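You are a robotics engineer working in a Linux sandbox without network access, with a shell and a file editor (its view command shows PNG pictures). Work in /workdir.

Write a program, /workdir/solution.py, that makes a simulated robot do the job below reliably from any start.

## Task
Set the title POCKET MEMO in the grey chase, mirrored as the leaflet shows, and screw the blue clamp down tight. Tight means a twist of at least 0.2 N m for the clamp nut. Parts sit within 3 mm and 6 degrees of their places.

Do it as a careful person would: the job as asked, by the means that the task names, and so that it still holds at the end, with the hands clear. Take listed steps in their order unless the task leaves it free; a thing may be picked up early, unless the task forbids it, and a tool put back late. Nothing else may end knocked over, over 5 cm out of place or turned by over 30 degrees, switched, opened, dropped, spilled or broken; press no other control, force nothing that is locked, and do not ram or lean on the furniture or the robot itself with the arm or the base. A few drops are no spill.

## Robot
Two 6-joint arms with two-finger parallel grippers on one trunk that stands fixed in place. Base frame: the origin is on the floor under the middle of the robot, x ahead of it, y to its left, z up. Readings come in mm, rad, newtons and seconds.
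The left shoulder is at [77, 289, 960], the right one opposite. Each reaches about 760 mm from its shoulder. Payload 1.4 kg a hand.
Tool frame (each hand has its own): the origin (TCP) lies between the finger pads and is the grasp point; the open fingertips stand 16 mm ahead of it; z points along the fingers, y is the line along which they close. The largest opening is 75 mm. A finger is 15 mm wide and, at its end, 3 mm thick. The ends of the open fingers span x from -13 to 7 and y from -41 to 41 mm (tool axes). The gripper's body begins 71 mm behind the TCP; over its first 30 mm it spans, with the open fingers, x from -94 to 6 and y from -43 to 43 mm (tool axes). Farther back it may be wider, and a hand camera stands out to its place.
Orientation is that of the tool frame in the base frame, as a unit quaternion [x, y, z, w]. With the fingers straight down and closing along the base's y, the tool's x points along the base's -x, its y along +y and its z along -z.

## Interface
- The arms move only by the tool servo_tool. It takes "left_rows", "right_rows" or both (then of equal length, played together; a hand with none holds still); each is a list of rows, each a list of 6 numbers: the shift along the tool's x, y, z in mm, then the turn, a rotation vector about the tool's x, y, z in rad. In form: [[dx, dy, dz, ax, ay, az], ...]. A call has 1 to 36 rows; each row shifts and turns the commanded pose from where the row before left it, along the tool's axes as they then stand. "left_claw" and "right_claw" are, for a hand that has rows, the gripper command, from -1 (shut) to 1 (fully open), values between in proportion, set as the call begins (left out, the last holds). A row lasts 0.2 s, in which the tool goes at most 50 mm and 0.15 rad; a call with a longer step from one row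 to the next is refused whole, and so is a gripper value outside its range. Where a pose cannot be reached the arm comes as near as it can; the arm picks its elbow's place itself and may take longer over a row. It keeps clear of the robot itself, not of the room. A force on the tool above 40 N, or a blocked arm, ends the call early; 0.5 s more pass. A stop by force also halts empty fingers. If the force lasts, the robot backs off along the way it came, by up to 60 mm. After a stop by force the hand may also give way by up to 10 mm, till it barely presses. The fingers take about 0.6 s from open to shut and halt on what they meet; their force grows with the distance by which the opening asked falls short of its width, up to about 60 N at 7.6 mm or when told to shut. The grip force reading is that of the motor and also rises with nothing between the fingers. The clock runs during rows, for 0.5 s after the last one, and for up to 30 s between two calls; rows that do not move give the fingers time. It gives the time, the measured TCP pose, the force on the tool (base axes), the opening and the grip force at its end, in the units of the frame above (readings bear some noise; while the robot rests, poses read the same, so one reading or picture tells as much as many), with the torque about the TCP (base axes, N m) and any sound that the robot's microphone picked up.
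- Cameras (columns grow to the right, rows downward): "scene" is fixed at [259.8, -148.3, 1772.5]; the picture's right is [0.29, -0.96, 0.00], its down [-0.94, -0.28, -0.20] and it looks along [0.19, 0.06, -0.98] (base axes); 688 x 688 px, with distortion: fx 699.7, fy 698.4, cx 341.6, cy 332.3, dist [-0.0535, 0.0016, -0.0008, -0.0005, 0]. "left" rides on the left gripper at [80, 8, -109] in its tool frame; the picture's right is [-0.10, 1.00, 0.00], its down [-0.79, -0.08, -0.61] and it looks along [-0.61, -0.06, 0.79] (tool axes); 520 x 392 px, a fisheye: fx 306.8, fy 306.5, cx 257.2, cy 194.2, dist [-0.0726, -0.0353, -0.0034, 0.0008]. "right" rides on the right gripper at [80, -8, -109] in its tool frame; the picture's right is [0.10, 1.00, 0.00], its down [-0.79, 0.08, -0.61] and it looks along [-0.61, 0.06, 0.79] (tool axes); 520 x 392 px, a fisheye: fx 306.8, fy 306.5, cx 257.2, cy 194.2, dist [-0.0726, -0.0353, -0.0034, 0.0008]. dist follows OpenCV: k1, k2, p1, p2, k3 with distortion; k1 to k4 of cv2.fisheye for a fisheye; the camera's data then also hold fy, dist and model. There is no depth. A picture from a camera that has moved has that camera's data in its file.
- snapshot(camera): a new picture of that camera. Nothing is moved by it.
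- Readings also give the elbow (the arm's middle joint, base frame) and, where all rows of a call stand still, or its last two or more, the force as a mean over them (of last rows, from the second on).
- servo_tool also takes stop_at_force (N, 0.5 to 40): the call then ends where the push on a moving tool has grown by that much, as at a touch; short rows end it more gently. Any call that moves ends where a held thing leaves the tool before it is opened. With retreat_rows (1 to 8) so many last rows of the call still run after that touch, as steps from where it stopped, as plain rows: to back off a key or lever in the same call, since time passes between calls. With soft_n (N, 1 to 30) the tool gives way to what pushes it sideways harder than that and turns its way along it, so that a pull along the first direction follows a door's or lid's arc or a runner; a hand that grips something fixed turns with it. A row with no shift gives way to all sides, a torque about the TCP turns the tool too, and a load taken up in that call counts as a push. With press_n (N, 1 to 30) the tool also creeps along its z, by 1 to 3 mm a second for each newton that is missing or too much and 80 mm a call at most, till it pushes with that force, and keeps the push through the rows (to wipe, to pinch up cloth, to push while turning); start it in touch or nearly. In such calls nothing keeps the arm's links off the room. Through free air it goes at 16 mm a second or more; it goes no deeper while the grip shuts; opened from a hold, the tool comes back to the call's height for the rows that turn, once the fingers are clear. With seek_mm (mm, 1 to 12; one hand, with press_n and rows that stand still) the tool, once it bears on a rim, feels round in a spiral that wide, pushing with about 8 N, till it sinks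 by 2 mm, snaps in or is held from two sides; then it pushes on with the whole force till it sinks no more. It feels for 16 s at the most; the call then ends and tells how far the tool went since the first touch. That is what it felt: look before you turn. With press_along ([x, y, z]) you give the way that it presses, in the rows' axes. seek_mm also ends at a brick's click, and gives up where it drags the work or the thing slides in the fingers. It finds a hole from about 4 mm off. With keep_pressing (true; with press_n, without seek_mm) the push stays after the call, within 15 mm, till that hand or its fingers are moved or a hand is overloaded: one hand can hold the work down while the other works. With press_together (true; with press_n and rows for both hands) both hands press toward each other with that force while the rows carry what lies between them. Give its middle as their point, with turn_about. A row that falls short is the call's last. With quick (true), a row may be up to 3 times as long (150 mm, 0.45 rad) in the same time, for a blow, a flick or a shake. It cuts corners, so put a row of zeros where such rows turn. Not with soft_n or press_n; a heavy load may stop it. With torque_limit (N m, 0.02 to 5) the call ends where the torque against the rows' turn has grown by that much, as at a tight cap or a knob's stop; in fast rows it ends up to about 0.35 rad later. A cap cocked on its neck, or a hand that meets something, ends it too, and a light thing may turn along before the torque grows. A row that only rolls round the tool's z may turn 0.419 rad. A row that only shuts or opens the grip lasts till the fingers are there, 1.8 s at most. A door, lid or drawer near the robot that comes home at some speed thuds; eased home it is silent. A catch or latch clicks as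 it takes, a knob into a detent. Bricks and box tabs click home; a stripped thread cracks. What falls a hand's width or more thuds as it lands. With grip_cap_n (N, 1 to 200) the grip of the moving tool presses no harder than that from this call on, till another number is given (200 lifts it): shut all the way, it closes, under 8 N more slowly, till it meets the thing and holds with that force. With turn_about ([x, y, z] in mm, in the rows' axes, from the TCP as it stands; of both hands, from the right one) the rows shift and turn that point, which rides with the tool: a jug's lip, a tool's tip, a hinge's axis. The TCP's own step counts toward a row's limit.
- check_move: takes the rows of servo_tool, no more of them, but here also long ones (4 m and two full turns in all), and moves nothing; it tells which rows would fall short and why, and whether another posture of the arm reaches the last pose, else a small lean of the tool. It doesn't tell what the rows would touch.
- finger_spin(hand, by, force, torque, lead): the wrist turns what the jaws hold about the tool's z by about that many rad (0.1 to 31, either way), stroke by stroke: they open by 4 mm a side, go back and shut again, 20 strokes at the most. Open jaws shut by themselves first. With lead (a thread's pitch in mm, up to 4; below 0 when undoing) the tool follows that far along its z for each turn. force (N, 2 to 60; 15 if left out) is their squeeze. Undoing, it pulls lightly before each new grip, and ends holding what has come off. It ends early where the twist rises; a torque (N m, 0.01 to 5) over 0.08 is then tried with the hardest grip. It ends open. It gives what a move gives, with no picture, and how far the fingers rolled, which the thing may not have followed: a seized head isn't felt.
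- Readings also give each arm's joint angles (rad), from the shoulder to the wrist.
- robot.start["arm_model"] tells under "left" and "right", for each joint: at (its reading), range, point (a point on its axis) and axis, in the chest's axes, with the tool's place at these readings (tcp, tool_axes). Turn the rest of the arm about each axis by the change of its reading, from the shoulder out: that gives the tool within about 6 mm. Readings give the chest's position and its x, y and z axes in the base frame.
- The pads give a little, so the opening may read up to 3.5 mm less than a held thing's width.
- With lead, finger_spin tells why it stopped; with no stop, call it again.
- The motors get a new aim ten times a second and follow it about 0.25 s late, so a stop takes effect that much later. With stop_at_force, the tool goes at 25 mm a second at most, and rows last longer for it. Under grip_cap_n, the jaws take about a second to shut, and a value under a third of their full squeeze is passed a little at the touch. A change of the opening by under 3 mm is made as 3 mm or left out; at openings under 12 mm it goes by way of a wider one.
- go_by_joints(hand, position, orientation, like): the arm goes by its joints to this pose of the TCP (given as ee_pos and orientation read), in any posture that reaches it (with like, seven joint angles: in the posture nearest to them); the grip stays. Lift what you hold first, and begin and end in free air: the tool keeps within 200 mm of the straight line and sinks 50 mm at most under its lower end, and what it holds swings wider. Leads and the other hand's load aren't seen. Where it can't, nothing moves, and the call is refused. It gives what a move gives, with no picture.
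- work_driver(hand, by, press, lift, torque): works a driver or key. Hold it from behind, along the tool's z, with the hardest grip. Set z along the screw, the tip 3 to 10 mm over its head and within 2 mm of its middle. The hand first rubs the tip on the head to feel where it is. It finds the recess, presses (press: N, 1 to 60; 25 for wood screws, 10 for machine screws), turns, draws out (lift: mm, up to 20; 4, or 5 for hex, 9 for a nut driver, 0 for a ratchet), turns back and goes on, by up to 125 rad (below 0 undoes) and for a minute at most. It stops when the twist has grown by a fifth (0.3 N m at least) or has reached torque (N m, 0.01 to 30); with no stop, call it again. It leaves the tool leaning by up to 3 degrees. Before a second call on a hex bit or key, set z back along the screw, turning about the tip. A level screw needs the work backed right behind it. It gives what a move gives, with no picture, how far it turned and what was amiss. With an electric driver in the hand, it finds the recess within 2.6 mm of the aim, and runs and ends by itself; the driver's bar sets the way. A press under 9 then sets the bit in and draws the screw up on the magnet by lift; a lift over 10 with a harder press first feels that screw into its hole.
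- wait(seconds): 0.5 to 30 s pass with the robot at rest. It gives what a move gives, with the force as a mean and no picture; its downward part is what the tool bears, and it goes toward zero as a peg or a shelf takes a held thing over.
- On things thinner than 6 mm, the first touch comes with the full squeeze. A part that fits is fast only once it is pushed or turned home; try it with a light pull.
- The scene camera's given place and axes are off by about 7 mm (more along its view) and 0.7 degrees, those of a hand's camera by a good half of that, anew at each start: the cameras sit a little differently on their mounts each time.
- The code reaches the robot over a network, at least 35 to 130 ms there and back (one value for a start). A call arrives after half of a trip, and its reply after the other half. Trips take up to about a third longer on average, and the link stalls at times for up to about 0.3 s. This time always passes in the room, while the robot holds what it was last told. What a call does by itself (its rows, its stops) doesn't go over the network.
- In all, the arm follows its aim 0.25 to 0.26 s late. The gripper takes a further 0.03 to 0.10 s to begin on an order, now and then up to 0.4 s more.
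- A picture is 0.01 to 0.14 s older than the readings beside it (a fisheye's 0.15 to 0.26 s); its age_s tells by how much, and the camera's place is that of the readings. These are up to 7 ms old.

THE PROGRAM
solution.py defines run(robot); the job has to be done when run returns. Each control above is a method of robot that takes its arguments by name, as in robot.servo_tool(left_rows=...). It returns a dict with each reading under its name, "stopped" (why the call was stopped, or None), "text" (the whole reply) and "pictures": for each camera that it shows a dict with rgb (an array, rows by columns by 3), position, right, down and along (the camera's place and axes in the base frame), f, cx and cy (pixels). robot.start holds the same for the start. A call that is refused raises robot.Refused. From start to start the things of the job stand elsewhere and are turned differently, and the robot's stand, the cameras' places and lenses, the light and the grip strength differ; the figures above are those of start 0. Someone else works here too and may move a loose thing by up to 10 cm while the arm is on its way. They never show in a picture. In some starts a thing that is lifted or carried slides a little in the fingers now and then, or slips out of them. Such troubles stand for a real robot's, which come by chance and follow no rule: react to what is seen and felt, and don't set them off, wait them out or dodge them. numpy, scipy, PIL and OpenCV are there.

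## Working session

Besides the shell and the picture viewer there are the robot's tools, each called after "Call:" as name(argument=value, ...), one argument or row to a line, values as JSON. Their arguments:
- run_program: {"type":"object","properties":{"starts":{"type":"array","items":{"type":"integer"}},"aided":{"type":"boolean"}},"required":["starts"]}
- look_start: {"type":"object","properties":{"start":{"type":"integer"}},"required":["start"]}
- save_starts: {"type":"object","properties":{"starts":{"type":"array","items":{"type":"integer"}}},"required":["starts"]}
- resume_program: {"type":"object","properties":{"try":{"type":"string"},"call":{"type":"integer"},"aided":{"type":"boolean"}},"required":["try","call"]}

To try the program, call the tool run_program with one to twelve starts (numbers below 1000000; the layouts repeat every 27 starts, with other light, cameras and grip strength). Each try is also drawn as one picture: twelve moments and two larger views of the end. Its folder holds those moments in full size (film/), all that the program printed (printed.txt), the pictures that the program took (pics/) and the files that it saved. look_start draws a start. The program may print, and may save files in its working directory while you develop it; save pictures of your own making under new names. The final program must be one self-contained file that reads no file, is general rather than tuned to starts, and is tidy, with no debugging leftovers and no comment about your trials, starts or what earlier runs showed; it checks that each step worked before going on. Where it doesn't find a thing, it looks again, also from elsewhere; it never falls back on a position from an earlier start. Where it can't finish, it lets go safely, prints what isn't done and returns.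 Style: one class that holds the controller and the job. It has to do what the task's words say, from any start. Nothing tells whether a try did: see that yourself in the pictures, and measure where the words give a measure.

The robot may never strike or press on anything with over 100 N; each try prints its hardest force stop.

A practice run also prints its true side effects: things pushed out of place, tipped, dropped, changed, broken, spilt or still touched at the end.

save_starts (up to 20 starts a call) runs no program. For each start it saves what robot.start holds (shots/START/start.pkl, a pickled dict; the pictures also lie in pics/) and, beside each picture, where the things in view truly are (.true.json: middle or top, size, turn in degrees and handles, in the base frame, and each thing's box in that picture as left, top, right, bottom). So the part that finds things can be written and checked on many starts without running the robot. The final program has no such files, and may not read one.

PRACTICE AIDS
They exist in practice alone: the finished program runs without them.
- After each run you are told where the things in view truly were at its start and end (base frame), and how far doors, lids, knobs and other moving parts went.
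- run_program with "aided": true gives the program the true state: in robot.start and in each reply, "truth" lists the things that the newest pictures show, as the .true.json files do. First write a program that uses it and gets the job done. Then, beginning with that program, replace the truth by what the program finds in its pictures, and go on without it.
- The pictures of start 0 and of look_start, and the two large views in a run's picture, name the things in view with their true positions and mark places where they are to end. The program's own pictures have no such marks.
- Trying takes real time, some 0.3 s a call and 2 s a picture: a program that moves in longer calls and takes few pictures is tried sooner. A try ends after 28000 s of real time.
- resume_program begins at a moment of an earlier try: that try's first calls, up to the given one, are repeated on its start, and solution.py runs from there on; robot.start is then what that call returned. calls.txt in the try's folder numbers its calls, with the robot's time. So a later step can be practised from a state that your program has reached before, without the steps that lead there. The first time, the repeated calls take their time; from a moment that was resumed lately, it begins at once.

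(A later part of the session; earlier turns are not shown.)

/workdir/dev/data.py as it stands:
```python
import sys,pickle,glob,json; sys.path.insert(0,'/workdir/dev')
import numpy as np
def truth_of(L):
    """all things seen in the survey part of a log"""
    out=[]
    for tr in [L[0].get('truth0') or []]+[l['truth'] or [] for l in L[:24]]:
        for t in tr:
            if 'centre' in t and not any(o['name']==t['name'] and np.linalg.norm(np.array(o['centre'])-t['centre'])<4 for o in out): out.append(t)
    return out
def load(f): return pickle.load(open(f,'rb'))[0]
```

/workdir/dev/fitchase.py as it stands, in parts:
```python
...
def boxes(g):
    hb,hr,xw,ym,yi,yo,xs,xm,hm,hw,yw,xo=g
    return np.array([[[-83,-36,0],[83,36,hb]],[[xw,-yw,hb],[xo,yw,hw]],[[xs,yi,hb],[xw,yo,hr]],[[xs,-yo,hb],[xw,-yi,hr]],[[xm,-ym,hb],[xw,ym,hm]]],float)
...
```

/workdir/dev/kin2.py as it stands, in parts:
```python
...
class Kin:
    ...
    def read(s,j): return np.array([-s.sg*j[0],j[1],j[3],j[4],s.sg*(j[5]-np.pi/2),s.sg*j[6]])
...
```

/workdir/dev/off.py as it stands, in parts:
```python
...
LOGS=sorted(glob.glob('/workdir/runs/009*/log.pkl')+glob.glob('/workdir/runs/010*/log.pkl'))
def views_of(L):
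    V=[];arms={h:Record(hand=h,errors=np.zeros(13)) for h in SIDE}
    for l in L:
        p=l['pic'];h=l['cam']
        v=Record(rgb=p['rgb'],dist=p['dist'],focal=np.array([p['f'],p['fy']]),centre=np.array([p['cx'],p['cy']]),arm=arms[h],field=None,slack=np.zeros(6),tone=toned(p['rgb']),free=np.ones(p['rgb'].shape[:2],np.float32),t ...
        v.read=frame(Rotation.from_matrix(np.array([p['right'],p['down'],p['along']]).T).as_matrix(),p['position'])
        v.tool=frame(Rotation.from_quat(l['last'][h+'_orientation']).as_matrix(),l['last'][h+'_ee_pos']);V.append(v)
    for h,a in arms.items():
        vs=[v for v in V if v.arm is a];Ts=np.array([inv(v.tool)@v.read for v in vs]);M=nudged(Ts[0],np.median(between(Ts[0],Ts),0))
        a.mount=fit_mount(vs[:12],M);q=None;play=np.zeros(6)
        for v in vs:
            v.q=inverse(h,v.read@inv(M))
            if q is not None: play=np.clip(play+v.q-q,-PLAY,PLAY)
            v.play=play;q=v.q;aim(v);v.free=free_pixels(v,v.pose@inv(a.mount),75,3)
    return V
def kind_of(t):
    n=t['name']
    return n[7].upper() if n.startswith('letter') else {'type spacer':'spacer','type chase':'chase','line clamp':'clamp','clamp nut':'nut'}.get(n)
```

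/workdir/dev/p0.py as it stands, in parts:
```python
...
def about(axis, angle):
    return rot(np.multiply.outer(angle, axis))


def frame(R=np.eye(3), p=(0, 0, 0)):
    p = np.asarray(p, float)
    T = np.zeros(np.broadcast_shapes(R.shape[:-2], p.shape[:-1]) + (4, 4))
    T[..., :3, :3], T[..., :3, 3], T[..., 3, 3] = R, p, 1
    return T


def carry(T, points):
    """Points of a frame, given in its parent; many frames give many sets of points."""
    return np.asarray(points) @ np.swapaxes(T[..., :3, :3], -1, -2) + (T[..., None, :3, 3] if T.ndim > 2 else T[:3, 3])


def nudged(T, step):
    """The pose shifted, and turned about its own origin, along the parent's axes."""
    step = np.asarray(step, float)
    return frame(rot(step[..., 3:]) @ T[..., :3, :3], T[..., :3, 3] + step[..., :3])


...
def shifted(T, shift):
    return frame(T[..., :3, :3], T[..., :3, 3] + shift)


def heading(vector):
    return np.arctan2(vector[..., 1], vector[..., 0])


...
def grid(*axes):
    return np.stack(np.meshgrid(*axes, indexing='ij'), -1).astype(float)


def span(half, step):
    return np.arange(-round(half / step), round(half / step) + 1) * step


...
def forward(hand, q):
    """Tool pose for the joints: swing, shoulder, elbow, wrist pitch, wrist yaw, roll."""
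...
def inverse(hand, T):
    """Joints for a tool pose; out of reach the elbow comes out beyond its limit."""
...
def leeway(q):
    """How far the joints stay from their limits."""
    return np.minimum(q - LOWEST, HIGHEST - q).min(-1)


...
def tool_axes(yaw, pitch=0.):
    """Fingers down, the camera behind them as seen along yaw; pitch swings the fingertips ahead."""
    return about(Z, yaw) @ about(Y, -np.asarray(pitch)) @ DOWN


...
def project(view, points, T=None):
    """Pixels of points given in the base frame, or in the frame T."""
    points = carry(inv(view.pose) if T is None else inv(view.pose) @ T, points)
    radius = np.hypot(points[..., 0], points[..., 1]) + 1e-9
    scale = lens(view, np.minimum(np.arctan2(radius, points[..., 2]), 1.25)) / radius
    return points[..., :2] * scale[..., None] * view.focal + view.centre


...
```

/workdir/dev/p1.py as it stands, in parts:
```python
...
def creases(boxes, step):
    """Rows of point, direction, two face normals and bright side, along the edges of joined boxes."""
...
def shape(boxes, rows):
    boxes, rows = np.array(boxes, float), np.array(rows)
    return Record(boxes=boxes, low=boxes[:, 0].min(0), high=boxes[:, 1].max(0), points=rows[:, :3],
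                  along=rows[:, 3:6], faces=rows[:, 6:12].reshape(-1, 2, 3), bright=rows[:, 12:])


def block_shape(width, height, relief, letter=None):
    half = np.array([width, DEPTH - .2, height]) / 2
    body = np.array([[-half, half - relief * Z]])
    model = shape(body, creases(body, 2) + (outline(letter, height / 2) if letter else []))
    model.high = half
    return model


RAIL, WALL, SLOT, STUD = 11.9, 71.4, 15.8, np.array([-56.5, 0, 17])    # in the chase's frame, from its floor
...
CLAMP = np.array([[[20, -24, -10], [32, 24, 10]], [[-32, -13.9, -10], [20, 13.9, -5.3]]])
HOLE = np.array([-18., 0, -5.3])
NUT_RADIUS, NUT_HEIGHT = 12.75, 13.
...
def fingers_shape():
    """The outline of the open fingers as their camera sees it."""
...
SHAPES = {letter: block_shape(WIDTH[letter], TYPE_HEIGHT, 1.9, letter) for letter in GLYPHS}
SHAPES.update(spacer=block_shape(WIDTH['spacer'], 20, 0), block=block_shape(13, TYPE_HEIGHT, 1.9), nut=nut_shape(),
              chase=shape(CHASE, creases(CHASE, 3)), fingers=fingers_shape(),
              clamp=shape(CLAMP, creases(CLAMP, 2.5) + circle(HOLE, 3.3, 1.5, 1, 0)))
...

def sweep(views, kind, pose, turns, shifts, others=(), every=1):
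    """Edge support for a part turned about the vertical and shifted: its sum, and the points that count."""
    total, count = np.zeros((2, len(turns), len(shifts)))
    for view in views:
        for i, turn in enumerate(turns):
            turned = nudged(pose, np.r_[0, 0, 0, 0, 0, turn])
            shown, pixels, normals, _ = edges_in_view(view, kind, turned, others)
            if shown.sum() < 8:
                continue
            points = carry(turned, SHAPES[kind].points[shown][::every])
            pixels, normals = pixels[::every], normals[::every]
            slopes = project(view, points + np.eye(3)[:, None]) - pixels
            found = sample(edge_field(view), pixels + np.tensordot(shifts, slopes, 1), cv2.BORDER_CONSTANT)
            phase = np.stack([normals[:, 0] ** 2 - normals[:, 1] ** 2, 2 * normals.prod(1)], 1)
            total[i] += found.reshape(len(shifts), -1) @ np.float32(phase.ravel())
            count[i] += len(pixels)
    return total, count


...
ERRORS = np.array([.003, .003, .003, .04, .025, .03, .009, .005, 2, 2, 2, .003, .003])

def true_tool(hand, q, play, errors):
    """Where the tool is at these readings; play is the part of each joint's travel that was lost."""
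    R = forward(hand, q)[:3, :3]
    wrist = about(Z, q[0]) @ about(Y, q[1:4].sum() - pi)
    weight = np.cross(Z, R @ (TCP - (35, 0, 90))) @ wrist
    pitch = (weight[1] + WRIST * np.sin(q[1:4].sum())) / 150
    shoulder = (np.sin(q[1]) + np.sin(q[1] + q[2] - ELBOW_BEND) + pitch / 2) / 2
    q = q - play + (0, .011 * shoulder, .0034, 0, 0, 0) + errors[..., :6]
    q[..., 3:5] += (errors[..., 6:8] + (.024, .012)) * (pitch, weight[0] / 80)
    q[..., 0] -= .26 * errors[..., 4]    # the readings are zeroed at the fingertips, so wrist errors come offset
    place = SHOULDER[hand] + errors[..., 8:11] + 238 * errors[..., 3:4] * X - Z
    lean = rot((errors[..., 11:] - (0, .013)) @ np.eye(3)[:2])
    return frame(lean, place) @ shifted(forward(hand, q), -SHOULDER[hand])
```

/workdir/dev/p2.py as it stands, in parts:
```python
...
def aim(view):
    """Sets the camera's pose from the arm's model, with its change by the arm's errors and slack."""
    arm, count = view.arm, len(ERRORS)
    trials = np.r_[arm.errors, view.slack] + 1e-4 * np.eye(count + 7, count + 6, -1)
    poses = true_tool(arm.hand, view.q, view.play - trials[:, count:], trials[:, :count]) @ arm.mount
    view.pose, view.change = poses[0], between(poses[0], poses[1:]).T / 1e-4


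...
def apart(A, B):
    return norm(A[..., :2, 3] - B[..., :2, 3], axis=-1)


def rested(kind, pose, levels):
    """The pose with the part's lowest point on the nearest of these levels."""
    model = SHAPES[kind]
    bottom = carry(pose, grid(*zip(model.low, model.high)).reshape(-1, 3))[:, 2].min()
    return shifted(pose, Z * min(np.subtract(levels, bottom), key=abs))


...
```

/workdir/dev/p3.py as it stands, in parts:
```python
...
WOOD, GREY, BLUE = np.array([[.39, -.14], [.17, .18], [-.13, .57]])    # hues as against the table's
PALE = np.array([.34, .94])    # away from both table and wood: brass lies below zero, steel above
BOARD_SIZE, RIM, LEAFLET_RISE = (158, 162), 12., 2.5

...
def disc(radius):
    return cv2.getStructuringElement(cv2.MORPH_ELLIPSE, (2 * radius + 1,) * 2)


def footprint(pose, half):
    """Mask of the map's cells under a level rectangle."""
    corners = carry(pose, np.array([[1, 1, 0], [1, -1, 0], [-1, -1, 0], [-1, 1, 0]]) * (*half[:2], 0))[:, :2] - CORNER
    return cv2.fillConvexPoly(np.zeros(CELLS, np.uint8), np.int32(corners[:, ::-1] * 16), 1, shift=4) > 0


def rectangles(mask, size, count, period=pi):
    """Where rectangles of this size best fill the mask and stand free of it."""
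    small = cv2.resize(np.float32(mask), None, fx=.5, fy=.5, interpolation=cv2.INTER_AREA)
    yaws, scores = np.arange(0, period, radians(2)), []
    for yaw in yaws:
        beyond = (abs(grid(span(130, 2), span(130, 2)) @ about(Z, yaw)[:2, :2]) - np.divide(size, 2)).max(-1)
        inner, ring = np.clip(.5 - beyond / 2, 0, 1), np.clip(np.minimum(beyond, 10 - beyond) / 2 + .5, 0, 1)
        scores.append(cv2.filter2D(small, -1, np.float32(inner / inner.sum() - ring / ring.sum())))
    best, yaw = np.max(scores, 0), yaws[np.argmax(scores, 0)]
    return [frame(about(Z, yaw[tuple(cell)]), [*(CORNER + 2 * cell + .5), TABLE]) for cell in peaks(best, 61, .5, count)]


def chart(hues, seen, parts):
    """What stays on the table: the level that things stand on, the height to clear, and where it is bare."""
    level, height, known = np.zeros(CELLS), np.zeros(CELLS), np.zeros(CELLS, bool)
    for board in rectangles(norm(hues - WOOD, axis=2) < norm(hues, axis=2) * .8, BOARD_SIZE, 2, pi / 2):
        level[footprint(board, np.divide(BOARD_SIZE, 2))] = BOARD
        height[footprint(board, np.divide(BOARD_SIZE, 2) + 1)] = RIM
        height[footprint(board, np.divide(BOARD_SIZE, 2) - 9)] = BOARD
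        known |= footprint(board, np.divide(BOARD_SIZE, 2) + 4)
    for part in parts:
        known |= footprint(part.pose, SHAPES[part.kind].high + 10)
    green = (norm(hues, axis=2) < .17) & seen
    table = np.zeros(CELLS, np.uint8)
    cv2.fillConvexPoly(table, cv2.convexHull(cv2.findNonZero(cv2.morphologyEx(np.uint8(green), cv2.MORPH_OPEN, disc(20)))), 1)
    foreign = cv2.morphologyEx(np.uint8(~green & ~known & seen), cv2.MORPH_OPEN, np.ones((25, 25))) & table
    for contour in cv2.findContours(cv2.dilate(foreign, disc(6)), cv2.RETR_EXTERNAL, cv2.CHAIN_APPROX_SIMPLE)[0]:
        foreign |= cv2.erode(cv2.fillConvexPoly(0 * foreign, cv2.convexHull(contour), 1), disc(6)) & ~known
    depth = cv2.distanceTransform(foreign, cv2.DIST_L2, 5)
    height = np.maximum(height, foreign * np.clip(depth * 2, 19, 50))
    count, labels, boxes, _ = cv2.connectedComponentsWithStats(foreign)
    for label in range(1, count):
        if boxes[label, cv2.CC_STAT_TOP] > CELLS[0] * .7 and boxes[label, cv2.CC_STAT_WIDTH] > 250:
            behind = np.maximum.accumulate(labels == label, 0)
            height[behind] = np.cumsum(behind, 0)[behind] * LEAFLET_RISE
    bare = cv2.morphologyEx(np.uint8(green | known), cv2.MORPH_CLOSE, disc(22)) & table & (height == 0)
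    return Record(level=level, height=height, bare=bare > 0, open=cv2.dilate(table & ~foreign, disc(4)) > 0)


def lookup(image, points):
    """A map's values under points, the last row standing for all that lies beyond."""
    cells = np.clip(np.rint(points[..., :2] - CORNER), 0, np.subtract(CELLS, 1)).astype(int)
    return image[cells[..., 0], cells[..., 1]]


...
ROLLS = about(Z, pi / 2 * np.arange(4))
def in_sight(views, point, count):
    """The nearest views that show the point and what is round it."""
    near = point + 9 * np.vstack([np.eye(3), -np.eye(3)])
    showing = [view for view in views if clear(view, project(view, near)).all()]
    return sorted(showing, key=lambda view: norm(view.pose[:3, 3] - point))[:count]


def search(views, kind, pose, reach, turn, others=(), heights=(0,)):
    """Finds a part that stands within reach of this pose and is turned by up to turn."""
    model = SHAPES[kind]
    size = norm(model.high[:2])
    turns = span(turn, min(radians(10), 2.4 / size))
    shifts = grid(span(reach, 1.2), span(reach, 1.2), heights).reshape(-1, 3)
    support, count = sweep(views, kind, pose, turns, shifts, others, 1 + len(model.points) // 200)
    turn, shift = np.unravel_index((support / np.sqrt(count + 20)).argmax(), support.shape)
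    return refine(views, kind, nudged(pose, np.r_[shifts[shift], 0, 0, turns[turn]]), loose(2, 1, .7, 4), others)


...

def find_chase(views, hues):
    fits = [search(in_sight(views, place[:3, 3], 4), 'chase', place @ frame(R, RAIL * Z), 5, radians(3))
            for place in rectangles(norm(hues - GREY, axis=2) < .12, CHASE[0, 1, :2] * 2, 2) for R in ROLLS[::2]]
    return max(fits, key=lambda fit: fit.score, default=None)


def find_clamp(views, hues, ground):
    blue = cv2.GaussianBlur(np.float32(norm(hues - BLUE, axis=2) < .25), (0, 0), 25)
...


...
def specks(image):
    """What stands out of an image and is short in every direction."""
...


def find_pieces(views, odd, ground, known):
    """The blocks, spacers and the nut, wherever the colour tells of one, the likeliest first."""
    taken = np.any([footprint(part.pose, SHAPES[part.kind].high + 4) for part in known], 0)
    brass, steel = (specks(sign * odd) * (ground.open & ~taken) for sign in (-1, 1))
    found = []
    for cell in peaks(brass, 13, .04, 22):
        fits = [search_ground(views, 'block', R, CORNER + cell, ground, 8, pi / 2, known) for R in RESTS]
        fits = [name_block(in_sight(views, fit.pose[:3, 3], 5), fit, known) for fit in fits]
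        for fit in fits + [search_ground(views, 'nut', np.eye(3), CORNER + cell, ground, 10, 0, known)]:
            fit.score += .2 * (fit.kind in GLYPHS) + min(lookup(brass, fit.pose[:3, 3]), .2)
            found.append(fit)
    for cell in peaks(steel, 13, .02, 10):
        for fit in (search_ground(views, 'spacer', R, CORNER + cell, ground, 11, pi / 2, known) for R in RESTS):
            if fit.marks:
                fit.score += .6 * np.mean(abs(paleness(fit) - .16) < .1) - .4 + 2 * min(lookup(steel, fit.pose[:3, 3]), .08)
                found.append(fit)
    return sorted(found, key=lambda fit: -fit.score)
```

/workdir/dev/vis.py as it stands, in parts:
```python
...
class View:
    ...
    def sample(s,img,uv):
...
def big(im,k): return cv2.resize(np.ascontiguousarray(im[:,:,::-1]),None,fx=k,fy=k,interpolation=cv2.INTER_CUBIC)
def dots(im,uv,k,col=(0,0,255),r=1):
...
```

```bash
cd /workdir/dev; python3 - <<'E'
s=open('p1.py').read()
i=s.index('def true_tool')
s=s[:i]+'''def true_tool(hand, q, errors):
    """Where the tool truly is when the joints stand at q."""
    tilt = q[..., 1:4].sum(-1)
    wrist = about(Z, q[..., 0]) @ about(Y, tilt - pi)
    weight = (np.cross(Z, forward(hand, q)[..., :3, :3] @ (TCP - (35, 0, 90)))[..., None, :] @ wrist)[..., 0, :]
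    loads = np.stack([(weight[..., 1] + WRIST * np.sin(tilt)) / 150, weight[..., 0] / 80], -1)
    shoulder = (np.sin(q[..., 1]) + np.sin(q[..., 1] + q[..., 2] - ELBOW_BEND) + loads[..., 0] / 2) / 2
    q = q + errors[..., :6]
    q[..., 0] -= .26 * errors[..., 4]    # the readings are zeroed at the fingertips, so wrist errors come offset
    q[..., 1] += .011 * shoulder
    q[..., 2] += .0034
    q[..., 3:5] += (errors[..., 6:8] + (.024, .012)) * loads
    place = SHOULDER[hand] + errors[..., 8:11] + 238 * errors[..., 3:4] * X - Z
    lean = rot((errors[..., 11:] - (0, .013)) @ np.eye(3)[:2])
    return frame(lean, place) @ shifted(forward(hand, q), -SHOULDER[hand])


def solve(arm, T):
    """The joints that truly bring the arm's tool to the pose; they are beyond their limits where none do."""
    q = inverse(arm.hand, T)
    for _ in range(4):
        q = np.clip(q, LOWEST, HIGHEST)
        q = inverse(arm.hand, T @ inv(true_tool(arm.hand, q, arm.errors)) @ forward(arm.hand, q))
    return q
'''
s=s.replace('''def sweep(views, kind, pose, turns, shifts, others=(), every=1):
    """Edge support for a part turned about the vertical and shifted: its sum, and the points that count."""''','''def sweep(views, kind, pose, turns, shifts, others=(), every=1, axis=Z):
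    """Edge support for a part turned about the axis and shifted: its sum, and the points that count."""''').replace("np.r_[0, 0, 0, 0, 0, turn])\n            shown","np.r_[0, 0, 0, turn * axis])\n            shown")
open('p1.py','w').write(s)
s=open('p2.py').read()
s=s.replace("true_tool(arm.hand, view.q, view.play - trials[:, count:], trials[:, :count])","true_tool(arm.hand, view.q + trials[:, count:], trials[:, :count])")
open('p2.py','w').write(s)
s=open('off.py').read()
s=s.replace("v.play=play;q=v.q;aim(v)","q=v.q;v.q=q-play;aim(v)")
open('off.py','w').write(s)
E
cat > p4.py <<'E'


# ---------------------------------------------------------------- planning grips

MARGINS = (1, 3, 6, 10)                 # sideways room that a hand may be left
PITCHES = radians([-39, 45])            # beyond these the hand's body or camera meets the table
HOVER = 38.                             # how far above its goal a hand stops to look
HANDLES = dict(clamp=CLAMP[0], chase=np.array([[-3.4, -6.35, 0], [19.4, 6.35, RAIL]]))


def corners(box):
    return grid(*zip(*box)).reshape(-1, 3)


def handle(kind):
    """The box by which a part is gripped."""
    return HANDLES.get(kind, np.array([SHAPES[kind].low, SHAPES[kind].high]))


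def twins(thing):
    """The turns that leave a part as it is."""
    flips = rot(pi * np.array([0 * Z, Z, X, Y]))
    if thing.kind == 'nut':
        return frame((about(Z, radians(np.arange(0, 360, 15)))[:, None] @ flips[::2]).reshape(-1, 3, 3))
    return frame(flips[:4 if thing.kind == 'spacer' else 2 if thing.kind == 'O' and abs(thing.nick) < 1 else 1])


def levelled(pose):
    """The pose laid on its nearest face."""
    R = pose[..., :3, :3]
    axis = abs(R[..., 2:, :]).argmax(-1)[..., None]
    up = np.take_along_axis(R * np.sign(R[..., 2:, :]), axis, -1)[..., 0]
    turn = np.cross(up, Z)
    return nudged(pose, np.concatenate([0 * turn, turn / np.sinc(np.arccos(np.minimum(up[..., 2:], 1)) / pi)], -1))


def relief(ground, things):
    """The heights to clear, widened by each of the margins."""
    height = np.float32(ground.height)
    for thing in things:
        for box in SHAPES[thing.kind].boxes if thing.kind in HANDLES else [handle(thing.kind)]:
            points = carry(thing.pose, corners(box))
            outline = cv2.convexHull(np.int32((points[:, :2] - CORNER)[:, ::-1] * 16))
            height = np.maximum(height, cv2.fillConvexPoly(0 * height, outline, points[:, 2].max() - TABLE, shift=4))
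    return np.stack([cv2.dilate(height, disc(margin)) for margin in MARGINS], -1) + TABLE


def hand_points(opening, width):
    """Points on the hand's outside, and on the way that its fingers close."""
    points = []
    for z in (16, 11, 5, -3, -13, -22, -31, -41, -51, -61, -70):
        (flat, thick, _), (flare, _, _) = ([np.interp(-z, -side[:, 2], column) for column in side.T]
                                           for side in (FINGER[::2], FINGER[1::2]))
        across = [width / 2, opening / 2, opening / 2 + thick]
        points.append(grid(np.linspace(flare, flat, int((flat - flare) / 8) + 2), np.r_[across, np.negative(across)], [z]))
    points += [grid(np.arange(-96, 10, 8), span(48, 8), [-69]), grid([-97], span(48, 8), [-85, -101, -130]),
               grid([64, 80, 97], span(24, 8), [-92, -109, -126])]
    return np.vstack([part.reshape(-1, 3) for part in points])


def room(heights, poses, points):
    """For each pose of these points, how many of the margins they keep."""
    points = carry(poses, points)
    return (points[..., 2:] > lookup(heights, points) + 1).all(-2).sum(-1)


def reach(arm, poses):
    """The leeway that the arm has at the poses and above them."""
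    return np.minimum(leeway(solve(arm, poses)), leeway(solve(arm, shifted(poses, HOVER * Z))))


def unease(leeways, rooms):
    """The cost of working near the joints' limits or near other things."""
    return np.where(leeways > .03, .1 / np.maximum(leeways, .03), np.inf) + np.array([np.inf, 3, 1, .3, 0])[rooms]


def grip_pose(kind, pose, yaw, pitch, depth, ahead=0.):
    """The tool's pose that has the fingertips this deep below the top of the part's handle."""
    box, R = handle(kind), tool_axes(yaw, pitch)
    top = carry(pose, corners(box))[:, 2].max() if kind != 'nut' else nut_top(pose)
    place = carry(pose, box.mean(0) + 2.5 * Z * (abs(pose[2, 2]) < .7)) - R @ (ahead, 0, 11)
    place[..., 2] = top - depth - (R[..., 2, :] @ (FINGER[:2] * (1, 0, 1)).T).min(-1)
    return frame(R, place)


def nut_top(pose):
    return pose[2, 3] + NUT_RADIUS * norm(pose[:2, 2]) + NUT_HEIGHT / 2 * abs(pose[2, 2])


def setting_grip(kind):
    """The tool's pose on a part for setting it: upright, above the rails, the fingers just behind its leading face."""
    width, _, height = np.ptp(handle(kind), axis=0)
    if kind == 'nut':
        return grip_pose(kind, np.eye(4), pi, 0, height - 3)
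    return grip_pose(kind, np.eye(4), pi, 0, height - RAIL - .7, max(8.5 - width / 2, 1))


def setting_grips(arm, thing, poses, heights):
    """For each upright pose of a part, its best grip for setting and the cost of that."""
    width = np.ptp(handle(thing.kind)[:, 1])
    poses = poses[:, None] @ twins(thing)
    tools = levelled(poses) @ setting_grip(thing.kind)
    leeways = np.where(poses[..., 2, 2] > .985, reach(arm, tools), 0)
    rooms = np.zeros(leeways.shape, int)
    rooms[leeways > .03] = room(heights, tools[leeways > .03], hand_points(width + 16, width))
    costs = unease(leeways, rooms)
    best = np.arange(len(poses)), costs.argmin(1)
    return tools[best], costs[best]


def grips(arm, thing, heights):
    """The best way for the arm to take the part from each side, with the pitch that would then right it."""
    found, box, upright = [], handle(thing.kind), twins(thing)
    sides = [(pose, 1) for pose in thing.pose @ upright if pose[2, 2] > 0] if thing.kind == 'nut' else [
        (max(thing.pose @ upright, key=lambda pose: pose[2, 2]), axis) for axis in range(3)]
    for pose, axis in sides:
        if abs(pose[2, axis]) > (.1 if thing.kind == 'nut' else .3) or (thing.kind == 'chase' and axis != 1):
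            continue
        width, height = np.ptp(box[:, axis]), abs(pose[2, :3]) @ np.ptp(box, axis=0)
        for closing in [pose[:3, axis]] if thing.kind == 'nut' else [pose[:3, axis], -pose[:3, axis]]:
            yaw = heading(np.cross(closing, Z))
            twists = [0] if thing.kind in ('nut', 'chase') else [0, -12, 12, -24, 24]
            twist, pitch, rise = grid(radians(twists), np.linspace(*PITCHES, 15), [0, 2, 4]).reshape(-1, 3).T
            tools = grip_pose(thing.kind, pose, yaw + twist, pitch, min(height - 2.5, 13) - rise)
            leeways, costs, openings = reach(arm, tools), np.full(len(tools), np.inf), np.zeros(len(tools))
            near = np.flatnonzero(leeways > .03)
            for extra in (13,) if thing.kind == 'chase' else (22, 15, 9):
                cost = unease(leeways[near], room(heights, tools[near], hand_points(width + extra, width))) + (22 - extra) / 8
                openings[near[cost < costs[near]]] = width + extra
                costs[near] = np.minimum(costs[near], cost)
            costs += pitch ** 2 + 20 * twist ** 2 + rise / 4
            ends = [pose, pose @ upright[2]] if thing.kind == 'spacer' and pose[2, 2] < .7 else [pose]
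            rightings = [-np.arctan2(closing @ np.cross(end[:3, 2], Z), end[2, 2]) for end in ends if axis != 2]
            rightings = [turn for one in rightings for turn in ((pi / 2, -pi / 2) if abs(one) > 2.4 else (one,))]
            for righting in rightings + [0] * int(pose[2, 2] < .7):
                left = abs(np.clip(pitch + righting, *PITCHES) - pitch - righting)
                total = costs + np.where(left < radians(13), 30 * left ** 2, np.inf)
                best = total.argmin()
                if np.isfinite(total[best]):
                    square = grip_pose(thing.kind, pose, yaw, pitch[best], min(height - 2.5, 13) - rise[best])
                    found.append(Record(arm=arm, tool=tools[best], opening=openings[best], width=width, cost=total[best],
                                        carried=inv(square) @ thing.pose, pitch=np.clip(pitch[best] + righting, *PITCHES)))
    return sorted(found, key=lambda grip: grip.cost)


def free_spots(ground, heights, keep_out, near, count):
    """Roomy places on the bare table, the nearest first."""
    free = ground.bare & ~keep_out & (heights[..., 0] <= TABLE)
    gap = cv2.distanceTransform(np.uint8(np.pad(free[1:], ((1, 0), (0, 0)))), cv2.DIST_L2, 5)
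    spots = grid(np.arange(220, 640, 25), span(450, 25), [TABLE]).reshape(-1, 3)
    spots = spots[lookup(gap, spots) > 28]
    costs = norm(spots[:, :2] - near, axis=1) / 100 + 60 / lookup(gap, spots)
    return spots[np.argsort(costs)[:count]], np.sort(costs)[:count]


def set_down(grip, thing, spots, heights, setter):
    """The best place to put a part that is held so: ready for the setter's grip, or else as near to that as may be."""
    places, place_costs = (np.repeat(values, 15, 0) for values in spots)
    yaws = heading(places - SHOULDER[grip.arm.hand]) + np.tile(np.linspace(-2.1, 2.1, 15), len(spots[0]))
    tools = frame(tool_axes(yaws, grip.pitch))
    poses, model = tools @ grip.carried, SHAPES[thing.kind]
    shifts = places - poses[:, :3, 3]
    shifts[:, 2] = TABLE - (carry(poses[0], corners((model.low, model.high)))[:, 2].min() if thing.kind != 'nut'
                            else 2 * poses[0, 2, 3] - nut_top(poses[0]))
    tools, poses = shifted(tools, shifts), levelled(shifted(poses, shifts))
    leeways = reach(grip.arm, tools)
    near = np.flatnonzero(leeways > .06)
    if not len(near):
        return None
    tools, poses = tools[near], poses[near]
    rooms = np.minimum(room(heights, tools, hand_points(grip.width + 12, grip.width)),
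                       room(heights, poses, grid(*np.linspace(model.low, model.high, 5).T[:2], [0]).reshape(-1, 3)))
    costs = place_costs[near] + unease(leeways[near], rooms) + 15 * ((poses[0] @ twins(thing))[:, 2, 2].max() < .7)
    costs += np.minimum(2 * setting_grips(setter, thing, poses, heights)[1], 9)
    best = costs.argmin()
    return Record(tool=tools[best], pose=poses[best], cost=costs[best]) if np.isfinite(costs[best]) else None
E
cat > a.py <<'E'
from off import *
import collections
ALL=pickle.load(open('layouts.pkl','rb'))
arms=[Record(hand=h,errors=np.zeros(13)) for h in SIDE]
q=np.array([[.3,.9,1.,1.1,.1,.5],[-.3,.5,1.4,1.1,-.1,-1.5]]);a=Record(hand='left',errors=ERRORS*2);print(abs(solve(a,true_tool('left',q,a.errors))-q).max()*1e3)
for f in LOGS[:12]:
    V,T,tr,(hu,odd,seen)=pickle.load(open(f.replace('log.pkl','ov.pkl'),'rb'));arms=list({v.arm.hand:v.arm for v in V}.values())
    ch=find_chase(V,hu);g=chart(hu,seen,[ch]);cl=find_clamp(V,hu,g);g=chart(hu,seen,[ch,cl]);keep=[ch,cl]
    for t in find_pieces(V,odd,g,keep):
        if t.score>.43 and all(apart(t.pose,k.pose)>14 for k in keep) and any(norm(np.array(u['centre'][:2])-t.pose[:2,3])<9 for u in tr): keep.append(t)
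    for t in keep: t.nick=0;t.marks=None
    pickle.dump((arms,g,keep),open(f.replace('log.pkl','world.pkl'),'wb'))
E
python3 a.py
cat > a.py <<'E'
from off import *
for f in LOGS[:12]:
    arms,g,keep=pickle.load(open(f.replace('log.pkl','world.pkl'),'rb'));s='';t0=time.time()
    for t in keep:
        if t.kind in('R','F'): continue
        H=relief(g,[o for o in keep if o is not t]);G=sorted([x for a in arms for x in grips(a,t,H)],key=lambda x:x.cost)
        if t.kind=='chase': s+=' chase:%s'%[round(x.cost,1).item() for x in G];continue
        d=setting_grips(arms[1],t,t.pose[None],H)[1][0]
        if d<3: s+=' %s:D'%t.kind;continue
        sp=free_spots(g,H,np.zeros(CELLS,bool),np.array([300,-100]),40);best=(99,0,0)
        for x in G[:8]:
            if x.cost>best[0]-2: break
            p=set_down(x,t,sp,H,arms[1])
            if p: best=min(best,(x.cost+p.cost,x.cost,p.cost))
        s+=' %s:%.0f+%.0f'%(t.kind,*best[1:])
    print(f[-11:-8],'%.0fs'%(time.time()-t0),s)
E
python3 a.py
```

```text
0.007514803636143874
108 5s  chase:[1.6, 1.7, 2.1] clamp:1+2 P:D M:0+2 E:0+1 E:0+1 T:1+1 O:D K:0+2 O:D spacer:3+1 block:2+2 spacer:D M:1+1 nut:1+1
111 5s  chase:[1.2, 1.4, 1.9] clamp:D K:0+2 E:1+2 T:D E:1+2 P:D M:0+2 M:0+2 spacer:D C:D spacer:D nut:0+2 block:2+2 block:2+2
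113 4s  chase:[1.4, 1.6, 2.2] clamp:0+2 K:0+2 E:1+2 M:0+2 P:1+2 E:0+2 M:1+2 T:0+2 O:D C:0+2 spacer:3+2 O:D spacer:0+2 nut:D
115 4s  chase:[1.4, 1.8] clamp:0+2 C:D K:1+2 M:D P:D E:D M:D O:0+2 E:0+2 spacer:0+2 O:D spacer:0+2 block:4+2 nut:D
118 4s  chase:[1.3, 1.3, 1.6] clamp:0+1 K:0+1 T:0+2 M:0+1 O:0+1 P:0+1 E:D E:D M:D spacer:D C:D spacer:0+1 nut:D block:0+0
120 4s  chase:[1.3, 1.5, 1.8] clamp:0+2 M:0+2 C:0+2 K:0+2 E:0+2 T:0+2 E:0+2 O:D spacer:D P:D M:0+2 spacer:0+2 block:7+2 nut:0+0
123 4s  chase:[1.4, 1.4, 3.1] clamp:0+2 C:0+2 E:0+2 K:0+2 O:0+2 O:1+2 E:0+2 P:0+2 M:0+2 M:D spacer:1+2 spacer:D block:6+2 nut:D
125 4s  chase:[1.3, 1.3, 1.4] clamp:0+2 C:D M:D E:D K:1+2 P:0+2 M:1+2 T:D spacer:D E:D spacer:0+2 O:D block:7+2 nut:D
130 4s  chase:[1.3, 1.5, 2.0] clamp:0+2 M:D C:D spacer:1+2 E:0+2 K:0+2 E:0+2 O:0+2 O:0+2 M:0+2 T:0+2 spacer:D nut:D block:0+0
132 5s  chase:[1.3, 1.3] clamp:0+2 M:1+2 E:0+2 O:0+2 C:0+2 T:1+2 E:1+2 O:0+2 K:0+2 P:0+2 spacer:0+2 spacer:D nut:D block:0+0
133 4s  chase:[1.3, 1.4, 1.5] clamp:1+2 C:0+1 M:1+2 P:1+1 E:D K:0+1 O:0+1 O:1+1 block:3+2 M:D spacer:0+1 spacer:0+1 nut:D block:0+0
134 4s  chase:[1.3, 1.4, 2.3] clamp:0+2 C:1+2 P:1+2 E:0+2 K:0+2 O:0+2 O:D E:D spacer:D M:D spacer:D block:0+0 M:0+2 nut:D
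```

```bash
cd /workdir/dev; cat > a.py <<'E'
from off import *
from vis import big,dots
rows=[]
for f in LOGS[:12]:
    arms,g,keep=pickle.load(open(f.replace('log.pkl','world.pkl'),'rb'));V=pickle.load(open(f.replace('log.pkl','ov.pkl'),'rb'))[0]
    for t in keep:
        if (t.kind=='block' or (t.kind=='nut' and '120' in f)) and f[-11:-8] in '118 120 123 125 130 132 133 134':
            H=relief(g,[o for o in keep if o is not t]);row=[];p=t.pose[:3,3]
            for v in (in_sight(V,p,3)*3)[:3]:
                c=project(v,p[None])[0];im=big(cv2.getRectSubPix(v.rgb,(70,70),tuple(map(float,c))),2);row.append(im)
            i,j=np.int32(p[:2]-CORNER);im=big(np.uint8(np.clip(np.dstack([H[i-35:i+35,j-35:j+35,0]-740]*3)*10,0,255)),2)
            dots(im,(carry(t.pose,SHAPES[t.kind].points)[:,:2]-CORNER-(i-35,j-35))[:,::-1],2);cv2.putText(im,f[-11:-8],(2,14),0,.5,(0,255,0),1);row.append(im);rows.append(np.hstack(row))
rows+=[0*rows[0]]*(len(rows)%2)
cv2.imwrite('../v/a.png',np.hstack([np.vstack(rows[::2]),np.vstack(rows[1::2])]))
E
python3 a.py
```

```text
(no output)
```

View /workdir/v/a.png

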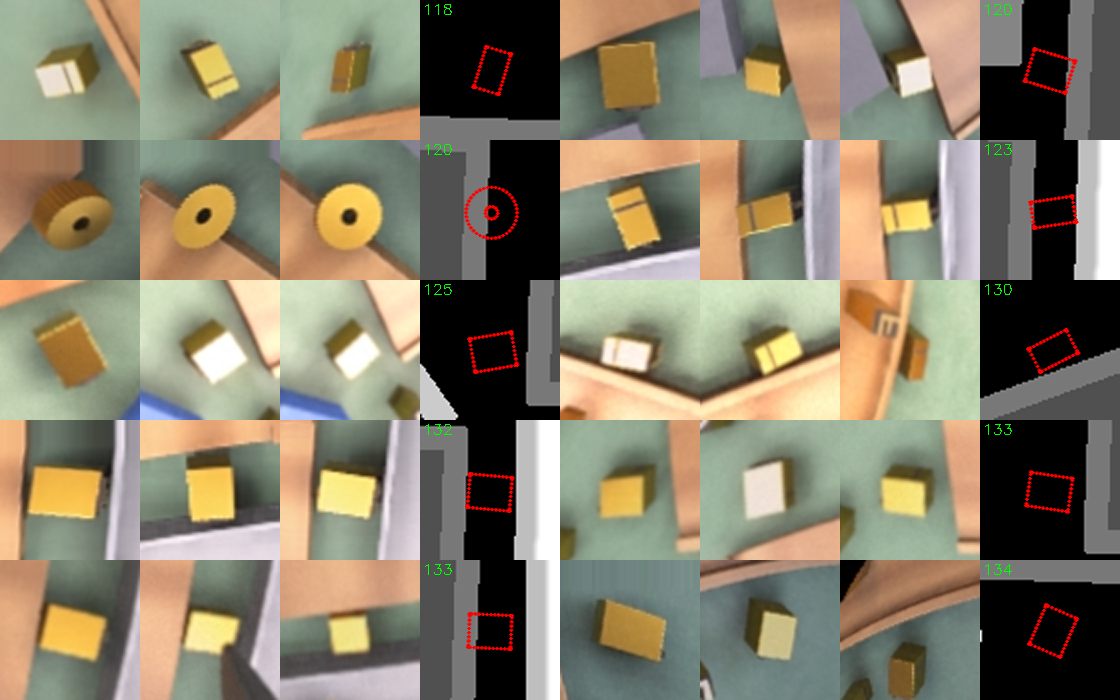

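```bash
cd /workdir/dev; cat > a.py <<'E'
from off import *
import collections
ALL=pickle.load(open('layouts.pkl','rb'))
c=collections.Counter((t['name'],tuple(t['size'])) for s in ALL.values() for t in s if not kind_of(t) and 'size' in t);print(c)
from vis import big
ims=[]
for f in LOGS[:3]:
    V,T,tr,(hu,odd,seen)=pickle.load(open(f.replace('log.pkl','ov.pkl'),'rb'))
    for b in rectangles(norm(hu - WOOD, axis=2) < norm(hu, axis=2) * .8, BOARD_SIZE, 2, pi / 2):
        v=in_sight(V,b[:3,3],1)[0];P=grid(span(95,.6),span(95,.6),[10])[:,:,0];im=sample(v.rgb,project(v,P,b))[...,::-1].copy()
        for k in (-80,-70,70,80): i=int((k+95)/.6);im[i,140:170]=im[140:170,i]=(255,0,0)
        ims.append(im)
cv2.imwrite('../v/a.png',np.vstack([np.hstack(ims[:3]),np.hstack(ims[3:])]))
E
python3 a.py
```

```text
Counter({('type board', (156.0, 160.0, 12.0)): 12, ('eraser', (40.0, 30.0, 28.0)): 7, ('drip tray', (226.0, 200.0, 18.0)): 3, ('leaflet', (420.0, 193.0, 265.0)): 2})
```

View /workdir/v/a.png

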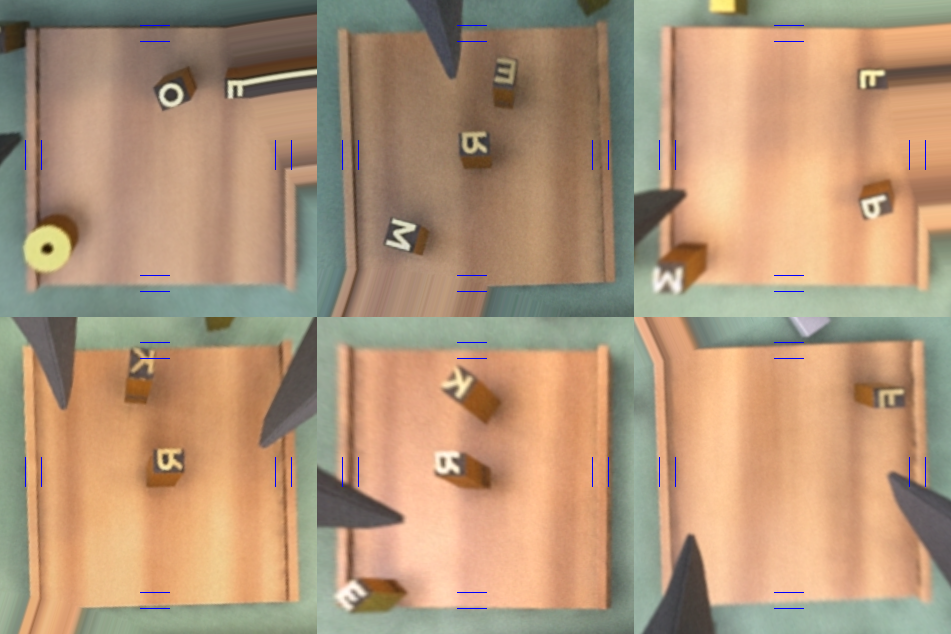

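```bash
cd /workdir/dev; python3 - <<'E'
s=open('p1.py').read()
s=s.replace("HOLE = np","BOARDS = np.array([[[-77, -75, 0], [77, 75, BOARD]], [[-78, 75, 0], [78, 80, 12]], [[-78, -80, 0], [78, -75, 12]]])\nHOLE = np")
s=s.replace("fingers=fingers_shape(),","board=shape(BOARDS, creases(BOARDS, 7)), fingers=fingers_shape(),")
open('p1.py','w').write(s)
s=open('p3.py').read()
s=s.replace("BOARD_SIZE, RIM, LEAFLET_RISE = (158, 162), 12., 2.5","LEAFLET_RISE = 2.5")
i=s.index('def footprint');j=s.index('def rectangles')
s=s[:i]+'''def corners(box):
    return grid(*zip(*box)).reshape(-1, 3)


def footprint(pose, box, margin=0):
    """Mask of the map's cells under a box."""
    points = carry(pose, corners(np.add(box, [[-margin], [margin]])))[:, :2] - CORNER
    return cv2.fillConvexPoly(np.zeros(CELLS, np.uint8), cv2.convexHull(np.int32(points[:, ::-1] * 16)), 1, shift=4) > 0


def covered(things, margin):
    return np.any([footprint(thing.pose, SHAPES[thing.kind].bounds, margin) for thing in things], 0)


'''+s[j:]
i=s.index('def chart');j=s.index('    green = (norm')
s=s[:i]+'''def chart(hues, seen, boards, parts):
    """What stays on the table: the level that things stand on, the height to clear, and where it is bare."""
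    level, height, known = BOARD * covered(boards, -1), np.zeros(CELLS), covered(boards, 4) | covered(parts, 10)
    for board in boards:
        for box in BOARDS:
            height[footprint(board.pose, box)] = box[1, 2]
'''+s[j:]
s=s.replace("""    taken = np.any([footprint(part.pose, SHAPES[part.kind].high + 4) for part in known], 0)
    brass, steel = (specks(sign * odd) * (ground.open & ~taken) for sign in (-1, 1))""","""    brass, steel = (specks(sign * odd) * (ground.open & ~covered(known, 4)) for sign in (-1, 1))""")
s=s.replace("def find_chase",'''def find_boards(views, hues):
    places = rectangles(norm(hues - WOOD, axis=2) < norm(hues, axis=2) * .8, (158, 158), 2, pi / 2)
    return [max((search(in_sight(views, place[:3, 3], 7), 'board', place @ frame(R), 4, radians(3)) for R in ROLLS[:2]),
                key=lambda fit: fit.score) for place in places]


def find_chase''')
open('p3.py','w').write(s)
s=open('p1.py').read()
s=s.replace("""    return Record(boxes=boxes, low=boxes[:, 0].min(0), high=boxes[:, 1].max(0), points=rows[:, :3],""","""    bounds = np.array([boxes[:, 0].min(0), boxes[:, 1].max(0)])
    return Record(boxes=boxes, bounds=bounds, high=bounds[1], points=rows[:, :3],""").replace("    model.high = half\n","    model.bounds[1] = half\n")
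open('p1.py','w').write(s)
s=open('p2.py').read()
s=s.replace("""    model = SHAPES[kind]
    bottom = carry(pose, grid(*zip(model.low, model.high)).reshape(-1, 3))[:, 2].min()
    return shifted(pose, Z * min(np.subtract(levels, bottom), key=abs))""","""    return shifted(pose, Z * min(np.subtract(levels, extent(kind, pose)[0]), key=abs))""")
s=s.replace("def rested",'''def corners(box):
    return grid(*zip(*box)).reshape(-1, 3)


def extent(kind, pose):
    """The heights of a part's lowest and highest point."""
    if kind == 'nut':
        return pose[2, 3] + np.array([-1, 1]) * (NUT_RADIUS * norm(pose[:2, 2]) + NUT_HEIGHT / 2 * abs(pose[2, 2]))
    return np.sort(carry(pose, corners(SHAPES[kind].bounds))[:, 2])[[0, -1]]


def rested''')
open('p2.py','w').write(s)
s=open('p3.py').read()
s=s.replace('''def corners(box):
    return grid(*zip(*box)).reshape(-1, 3)


''','');open('p3.py','w').write(s)
s=open('p4.py').read()
s=s.replace('''def corners(box):
    return grid(*zip(*box)).reshape(-1, 3)


''','').replace("np.array([SHAPES[kind].low, SHAPES[kind].high])","SHAPES[kind].bounds")
s=s.replace('''            points = carry(thing.pose, corners(box))
            outline = cv2.convexHull(np.int32((points[:, :2] - CORNER)[:, ::-1] * 16))
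            height = np.maximum(height, cv2.fillConvexPoly(0 * height, outline, points[:, 2].max() - TABLE, shift=4))
''','''            np.maximum(height, carry(thing.pose, corners(box))[:, 2].max() - TABLE, out=height, where=footprint(thing.pose, box))
''')
s=s.replace("""    top = carry(pose, corners(box))[:, 2].max() if kind != 'nut' else nut_top(pose)
    place = carry(pose, box.mean(0) + 2.5 * Z * (abs(pose[2, 2]) < .7)) - R @ (ahead, 0, 11)
    place[..., 2] = top - depth -""","""    place = carry(pose, box.mean(0) + 2.5 * Z * (abs(pose[2, 2]) < .7)) - R[..., 2] * 11 - (R[..., 0].T * ahead).T
    place[..., 2] = extent(kind, pose)[1] - depth -""")
i=s.index('def nut_top');j=s.index('def setting_grip(');s=s[:i]+s[j:]
s=s.replace("""            twist, pitch, rise = grid(radians(twists), np.linspace(*PITCHES, 15), [0, 2, 4]).reshape(-1, 3).T
            tools = grip_pose(thing.kind, pose, yaw + twist, pitch, min(height - 2.5, 13) - rise)
""","""            twist, pitch, depth, ahead = grid(radians(twists), np.linspace(*PITCHES, 15),
                                              np.linspace(min(height - 2.5, 13), 6.5, 3), [0, -3, 3]).reshape(-1, 4).T
            tools = grip_pose(thing.kind, pose, yaw + twist, pitch, depth, ahead)
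""").replace("rise / 4","15 / depth + abs(ahead) / 3").replace("min(height - 2.5, 13) - rise[best])","depth[best], ahead[best])")
s=s.replace("def free_spots(ground, heights, keep_out, near, count):","def free_spots(kind, ground, heights, keep_out, near, count):").replace("lookup(gap, spots) > 28]","lookup(gap, spots) > norm(SHAPES[kind].high) + 14]")
s=s.replace("""    poses, model = tools @ grip.carried, SHAPES[thing.kind]""","""    poses = tools @ grip.carried""")
s=s.replace("""TABLE - (carry(poses[0], corners((model.low, model.high)))[:, 2].min() if thing.kind != 'nut'
                            else 2 * poses[0, 2, 3] - nut_top(poses[0]))""","TABLE - extent(thing.kind, poses[0])[0]")
s=s.replace("""np.minimum(room(heights, tools, hand_points(grip.width + 12, grip.width)),
                       room(heights, poses, grid(*np.linspace(model.low, model.high, 5).T[:2], [0]).reshape(-1, 3)))""","room(heights, tools, hand_points(grip.width + 12, grip.width))")
open('p4.py','w').write(s)
E
cat > a.py <<'E'
from off import *
for f in LOGS[:12]:
    arms,g,keep=pickle.load(open(f.replace('log.pkl','world.pkl'),'rb'));s='';t0=time.time()
    V,T,tr,(hu,odd,seen)=pickle.load(open(f.replace('log.pkl','ov.pkl'),'rb'));B=find_boards(V,hu);g=chart(hu,seen,B,keep[:2]);s=' '.join('B%.2f/%d'%(b.score,np.degrees(heading(b.pose[:3,0]))) for b in B)
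    pickle.dump((arms,g,keep),open(f.replace('log.pkl','world.pkl'),'wb'))
    for t in keep:
        if t.kind!='block': continue
        H=relief(g,[o for o in keep if o is not t]);t0=time.time();G=sorted([x for a in arms for x in grips(a,t,H)],key=lambda x:x.cost)
        sp=free_spots(t.kind,g,H,np.zeros(CELLS,bool),np.array([300,-100]),40);best=(99,0,0)
        for x in G:
            if x.cost>best[0]-2: break
            p=set_down(x,t,sp,H,arms[1])
            if p: best=min(best,(x.cost+p.cost,x.cost,p.cost,round(np.degrees(x.pitch))))
        s+=' %s:%s %.1fs'%(t.kind,np.round(best[1:]),time.time()-t0)
    print(f[-11:-8],s)
E
python3 a.py
```

```text
108 B0.46/82 B0.57/89 block:[  4.   2. -39.] 0.5s
111 B0.57/89 B0.57/89 block:[  3.   2. -39.] 0.8s block:[  4.   2. -39.] 0.5s
113 B0.48/85 B0.47/89
115 B0.55/89 B0.56/96 block:[  4.   2. -39.] 0.6s
118 B0.53/87 B0.48/92 block:[ 2. 25.  3.] 0.8s
120 B0.59/90 B0.59/90 block:[  4.   2. -39.] 0.5s
123 B0.42/106 B0.57/89 block:[  4.   2. -39.] 0.5s
125 B0.42/89 B0.50/90 block:[  8.   2. -39.] 0.5s
130 B0.51/89 B0.44/110 block:[ 6.  2. 45.] 0.7s
132 B0.56/89 B0.53/90 block:[ 4. 26. -3.] 0.5s
133 B0.38/90 B0.40/90 block:[  4.   2. -39.] 0.5s block:[ 3. 25. -3.] 0.5s
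134 B0.54/90 B0.58/90 block:[ 2. 26. 39.] 0.4s
```

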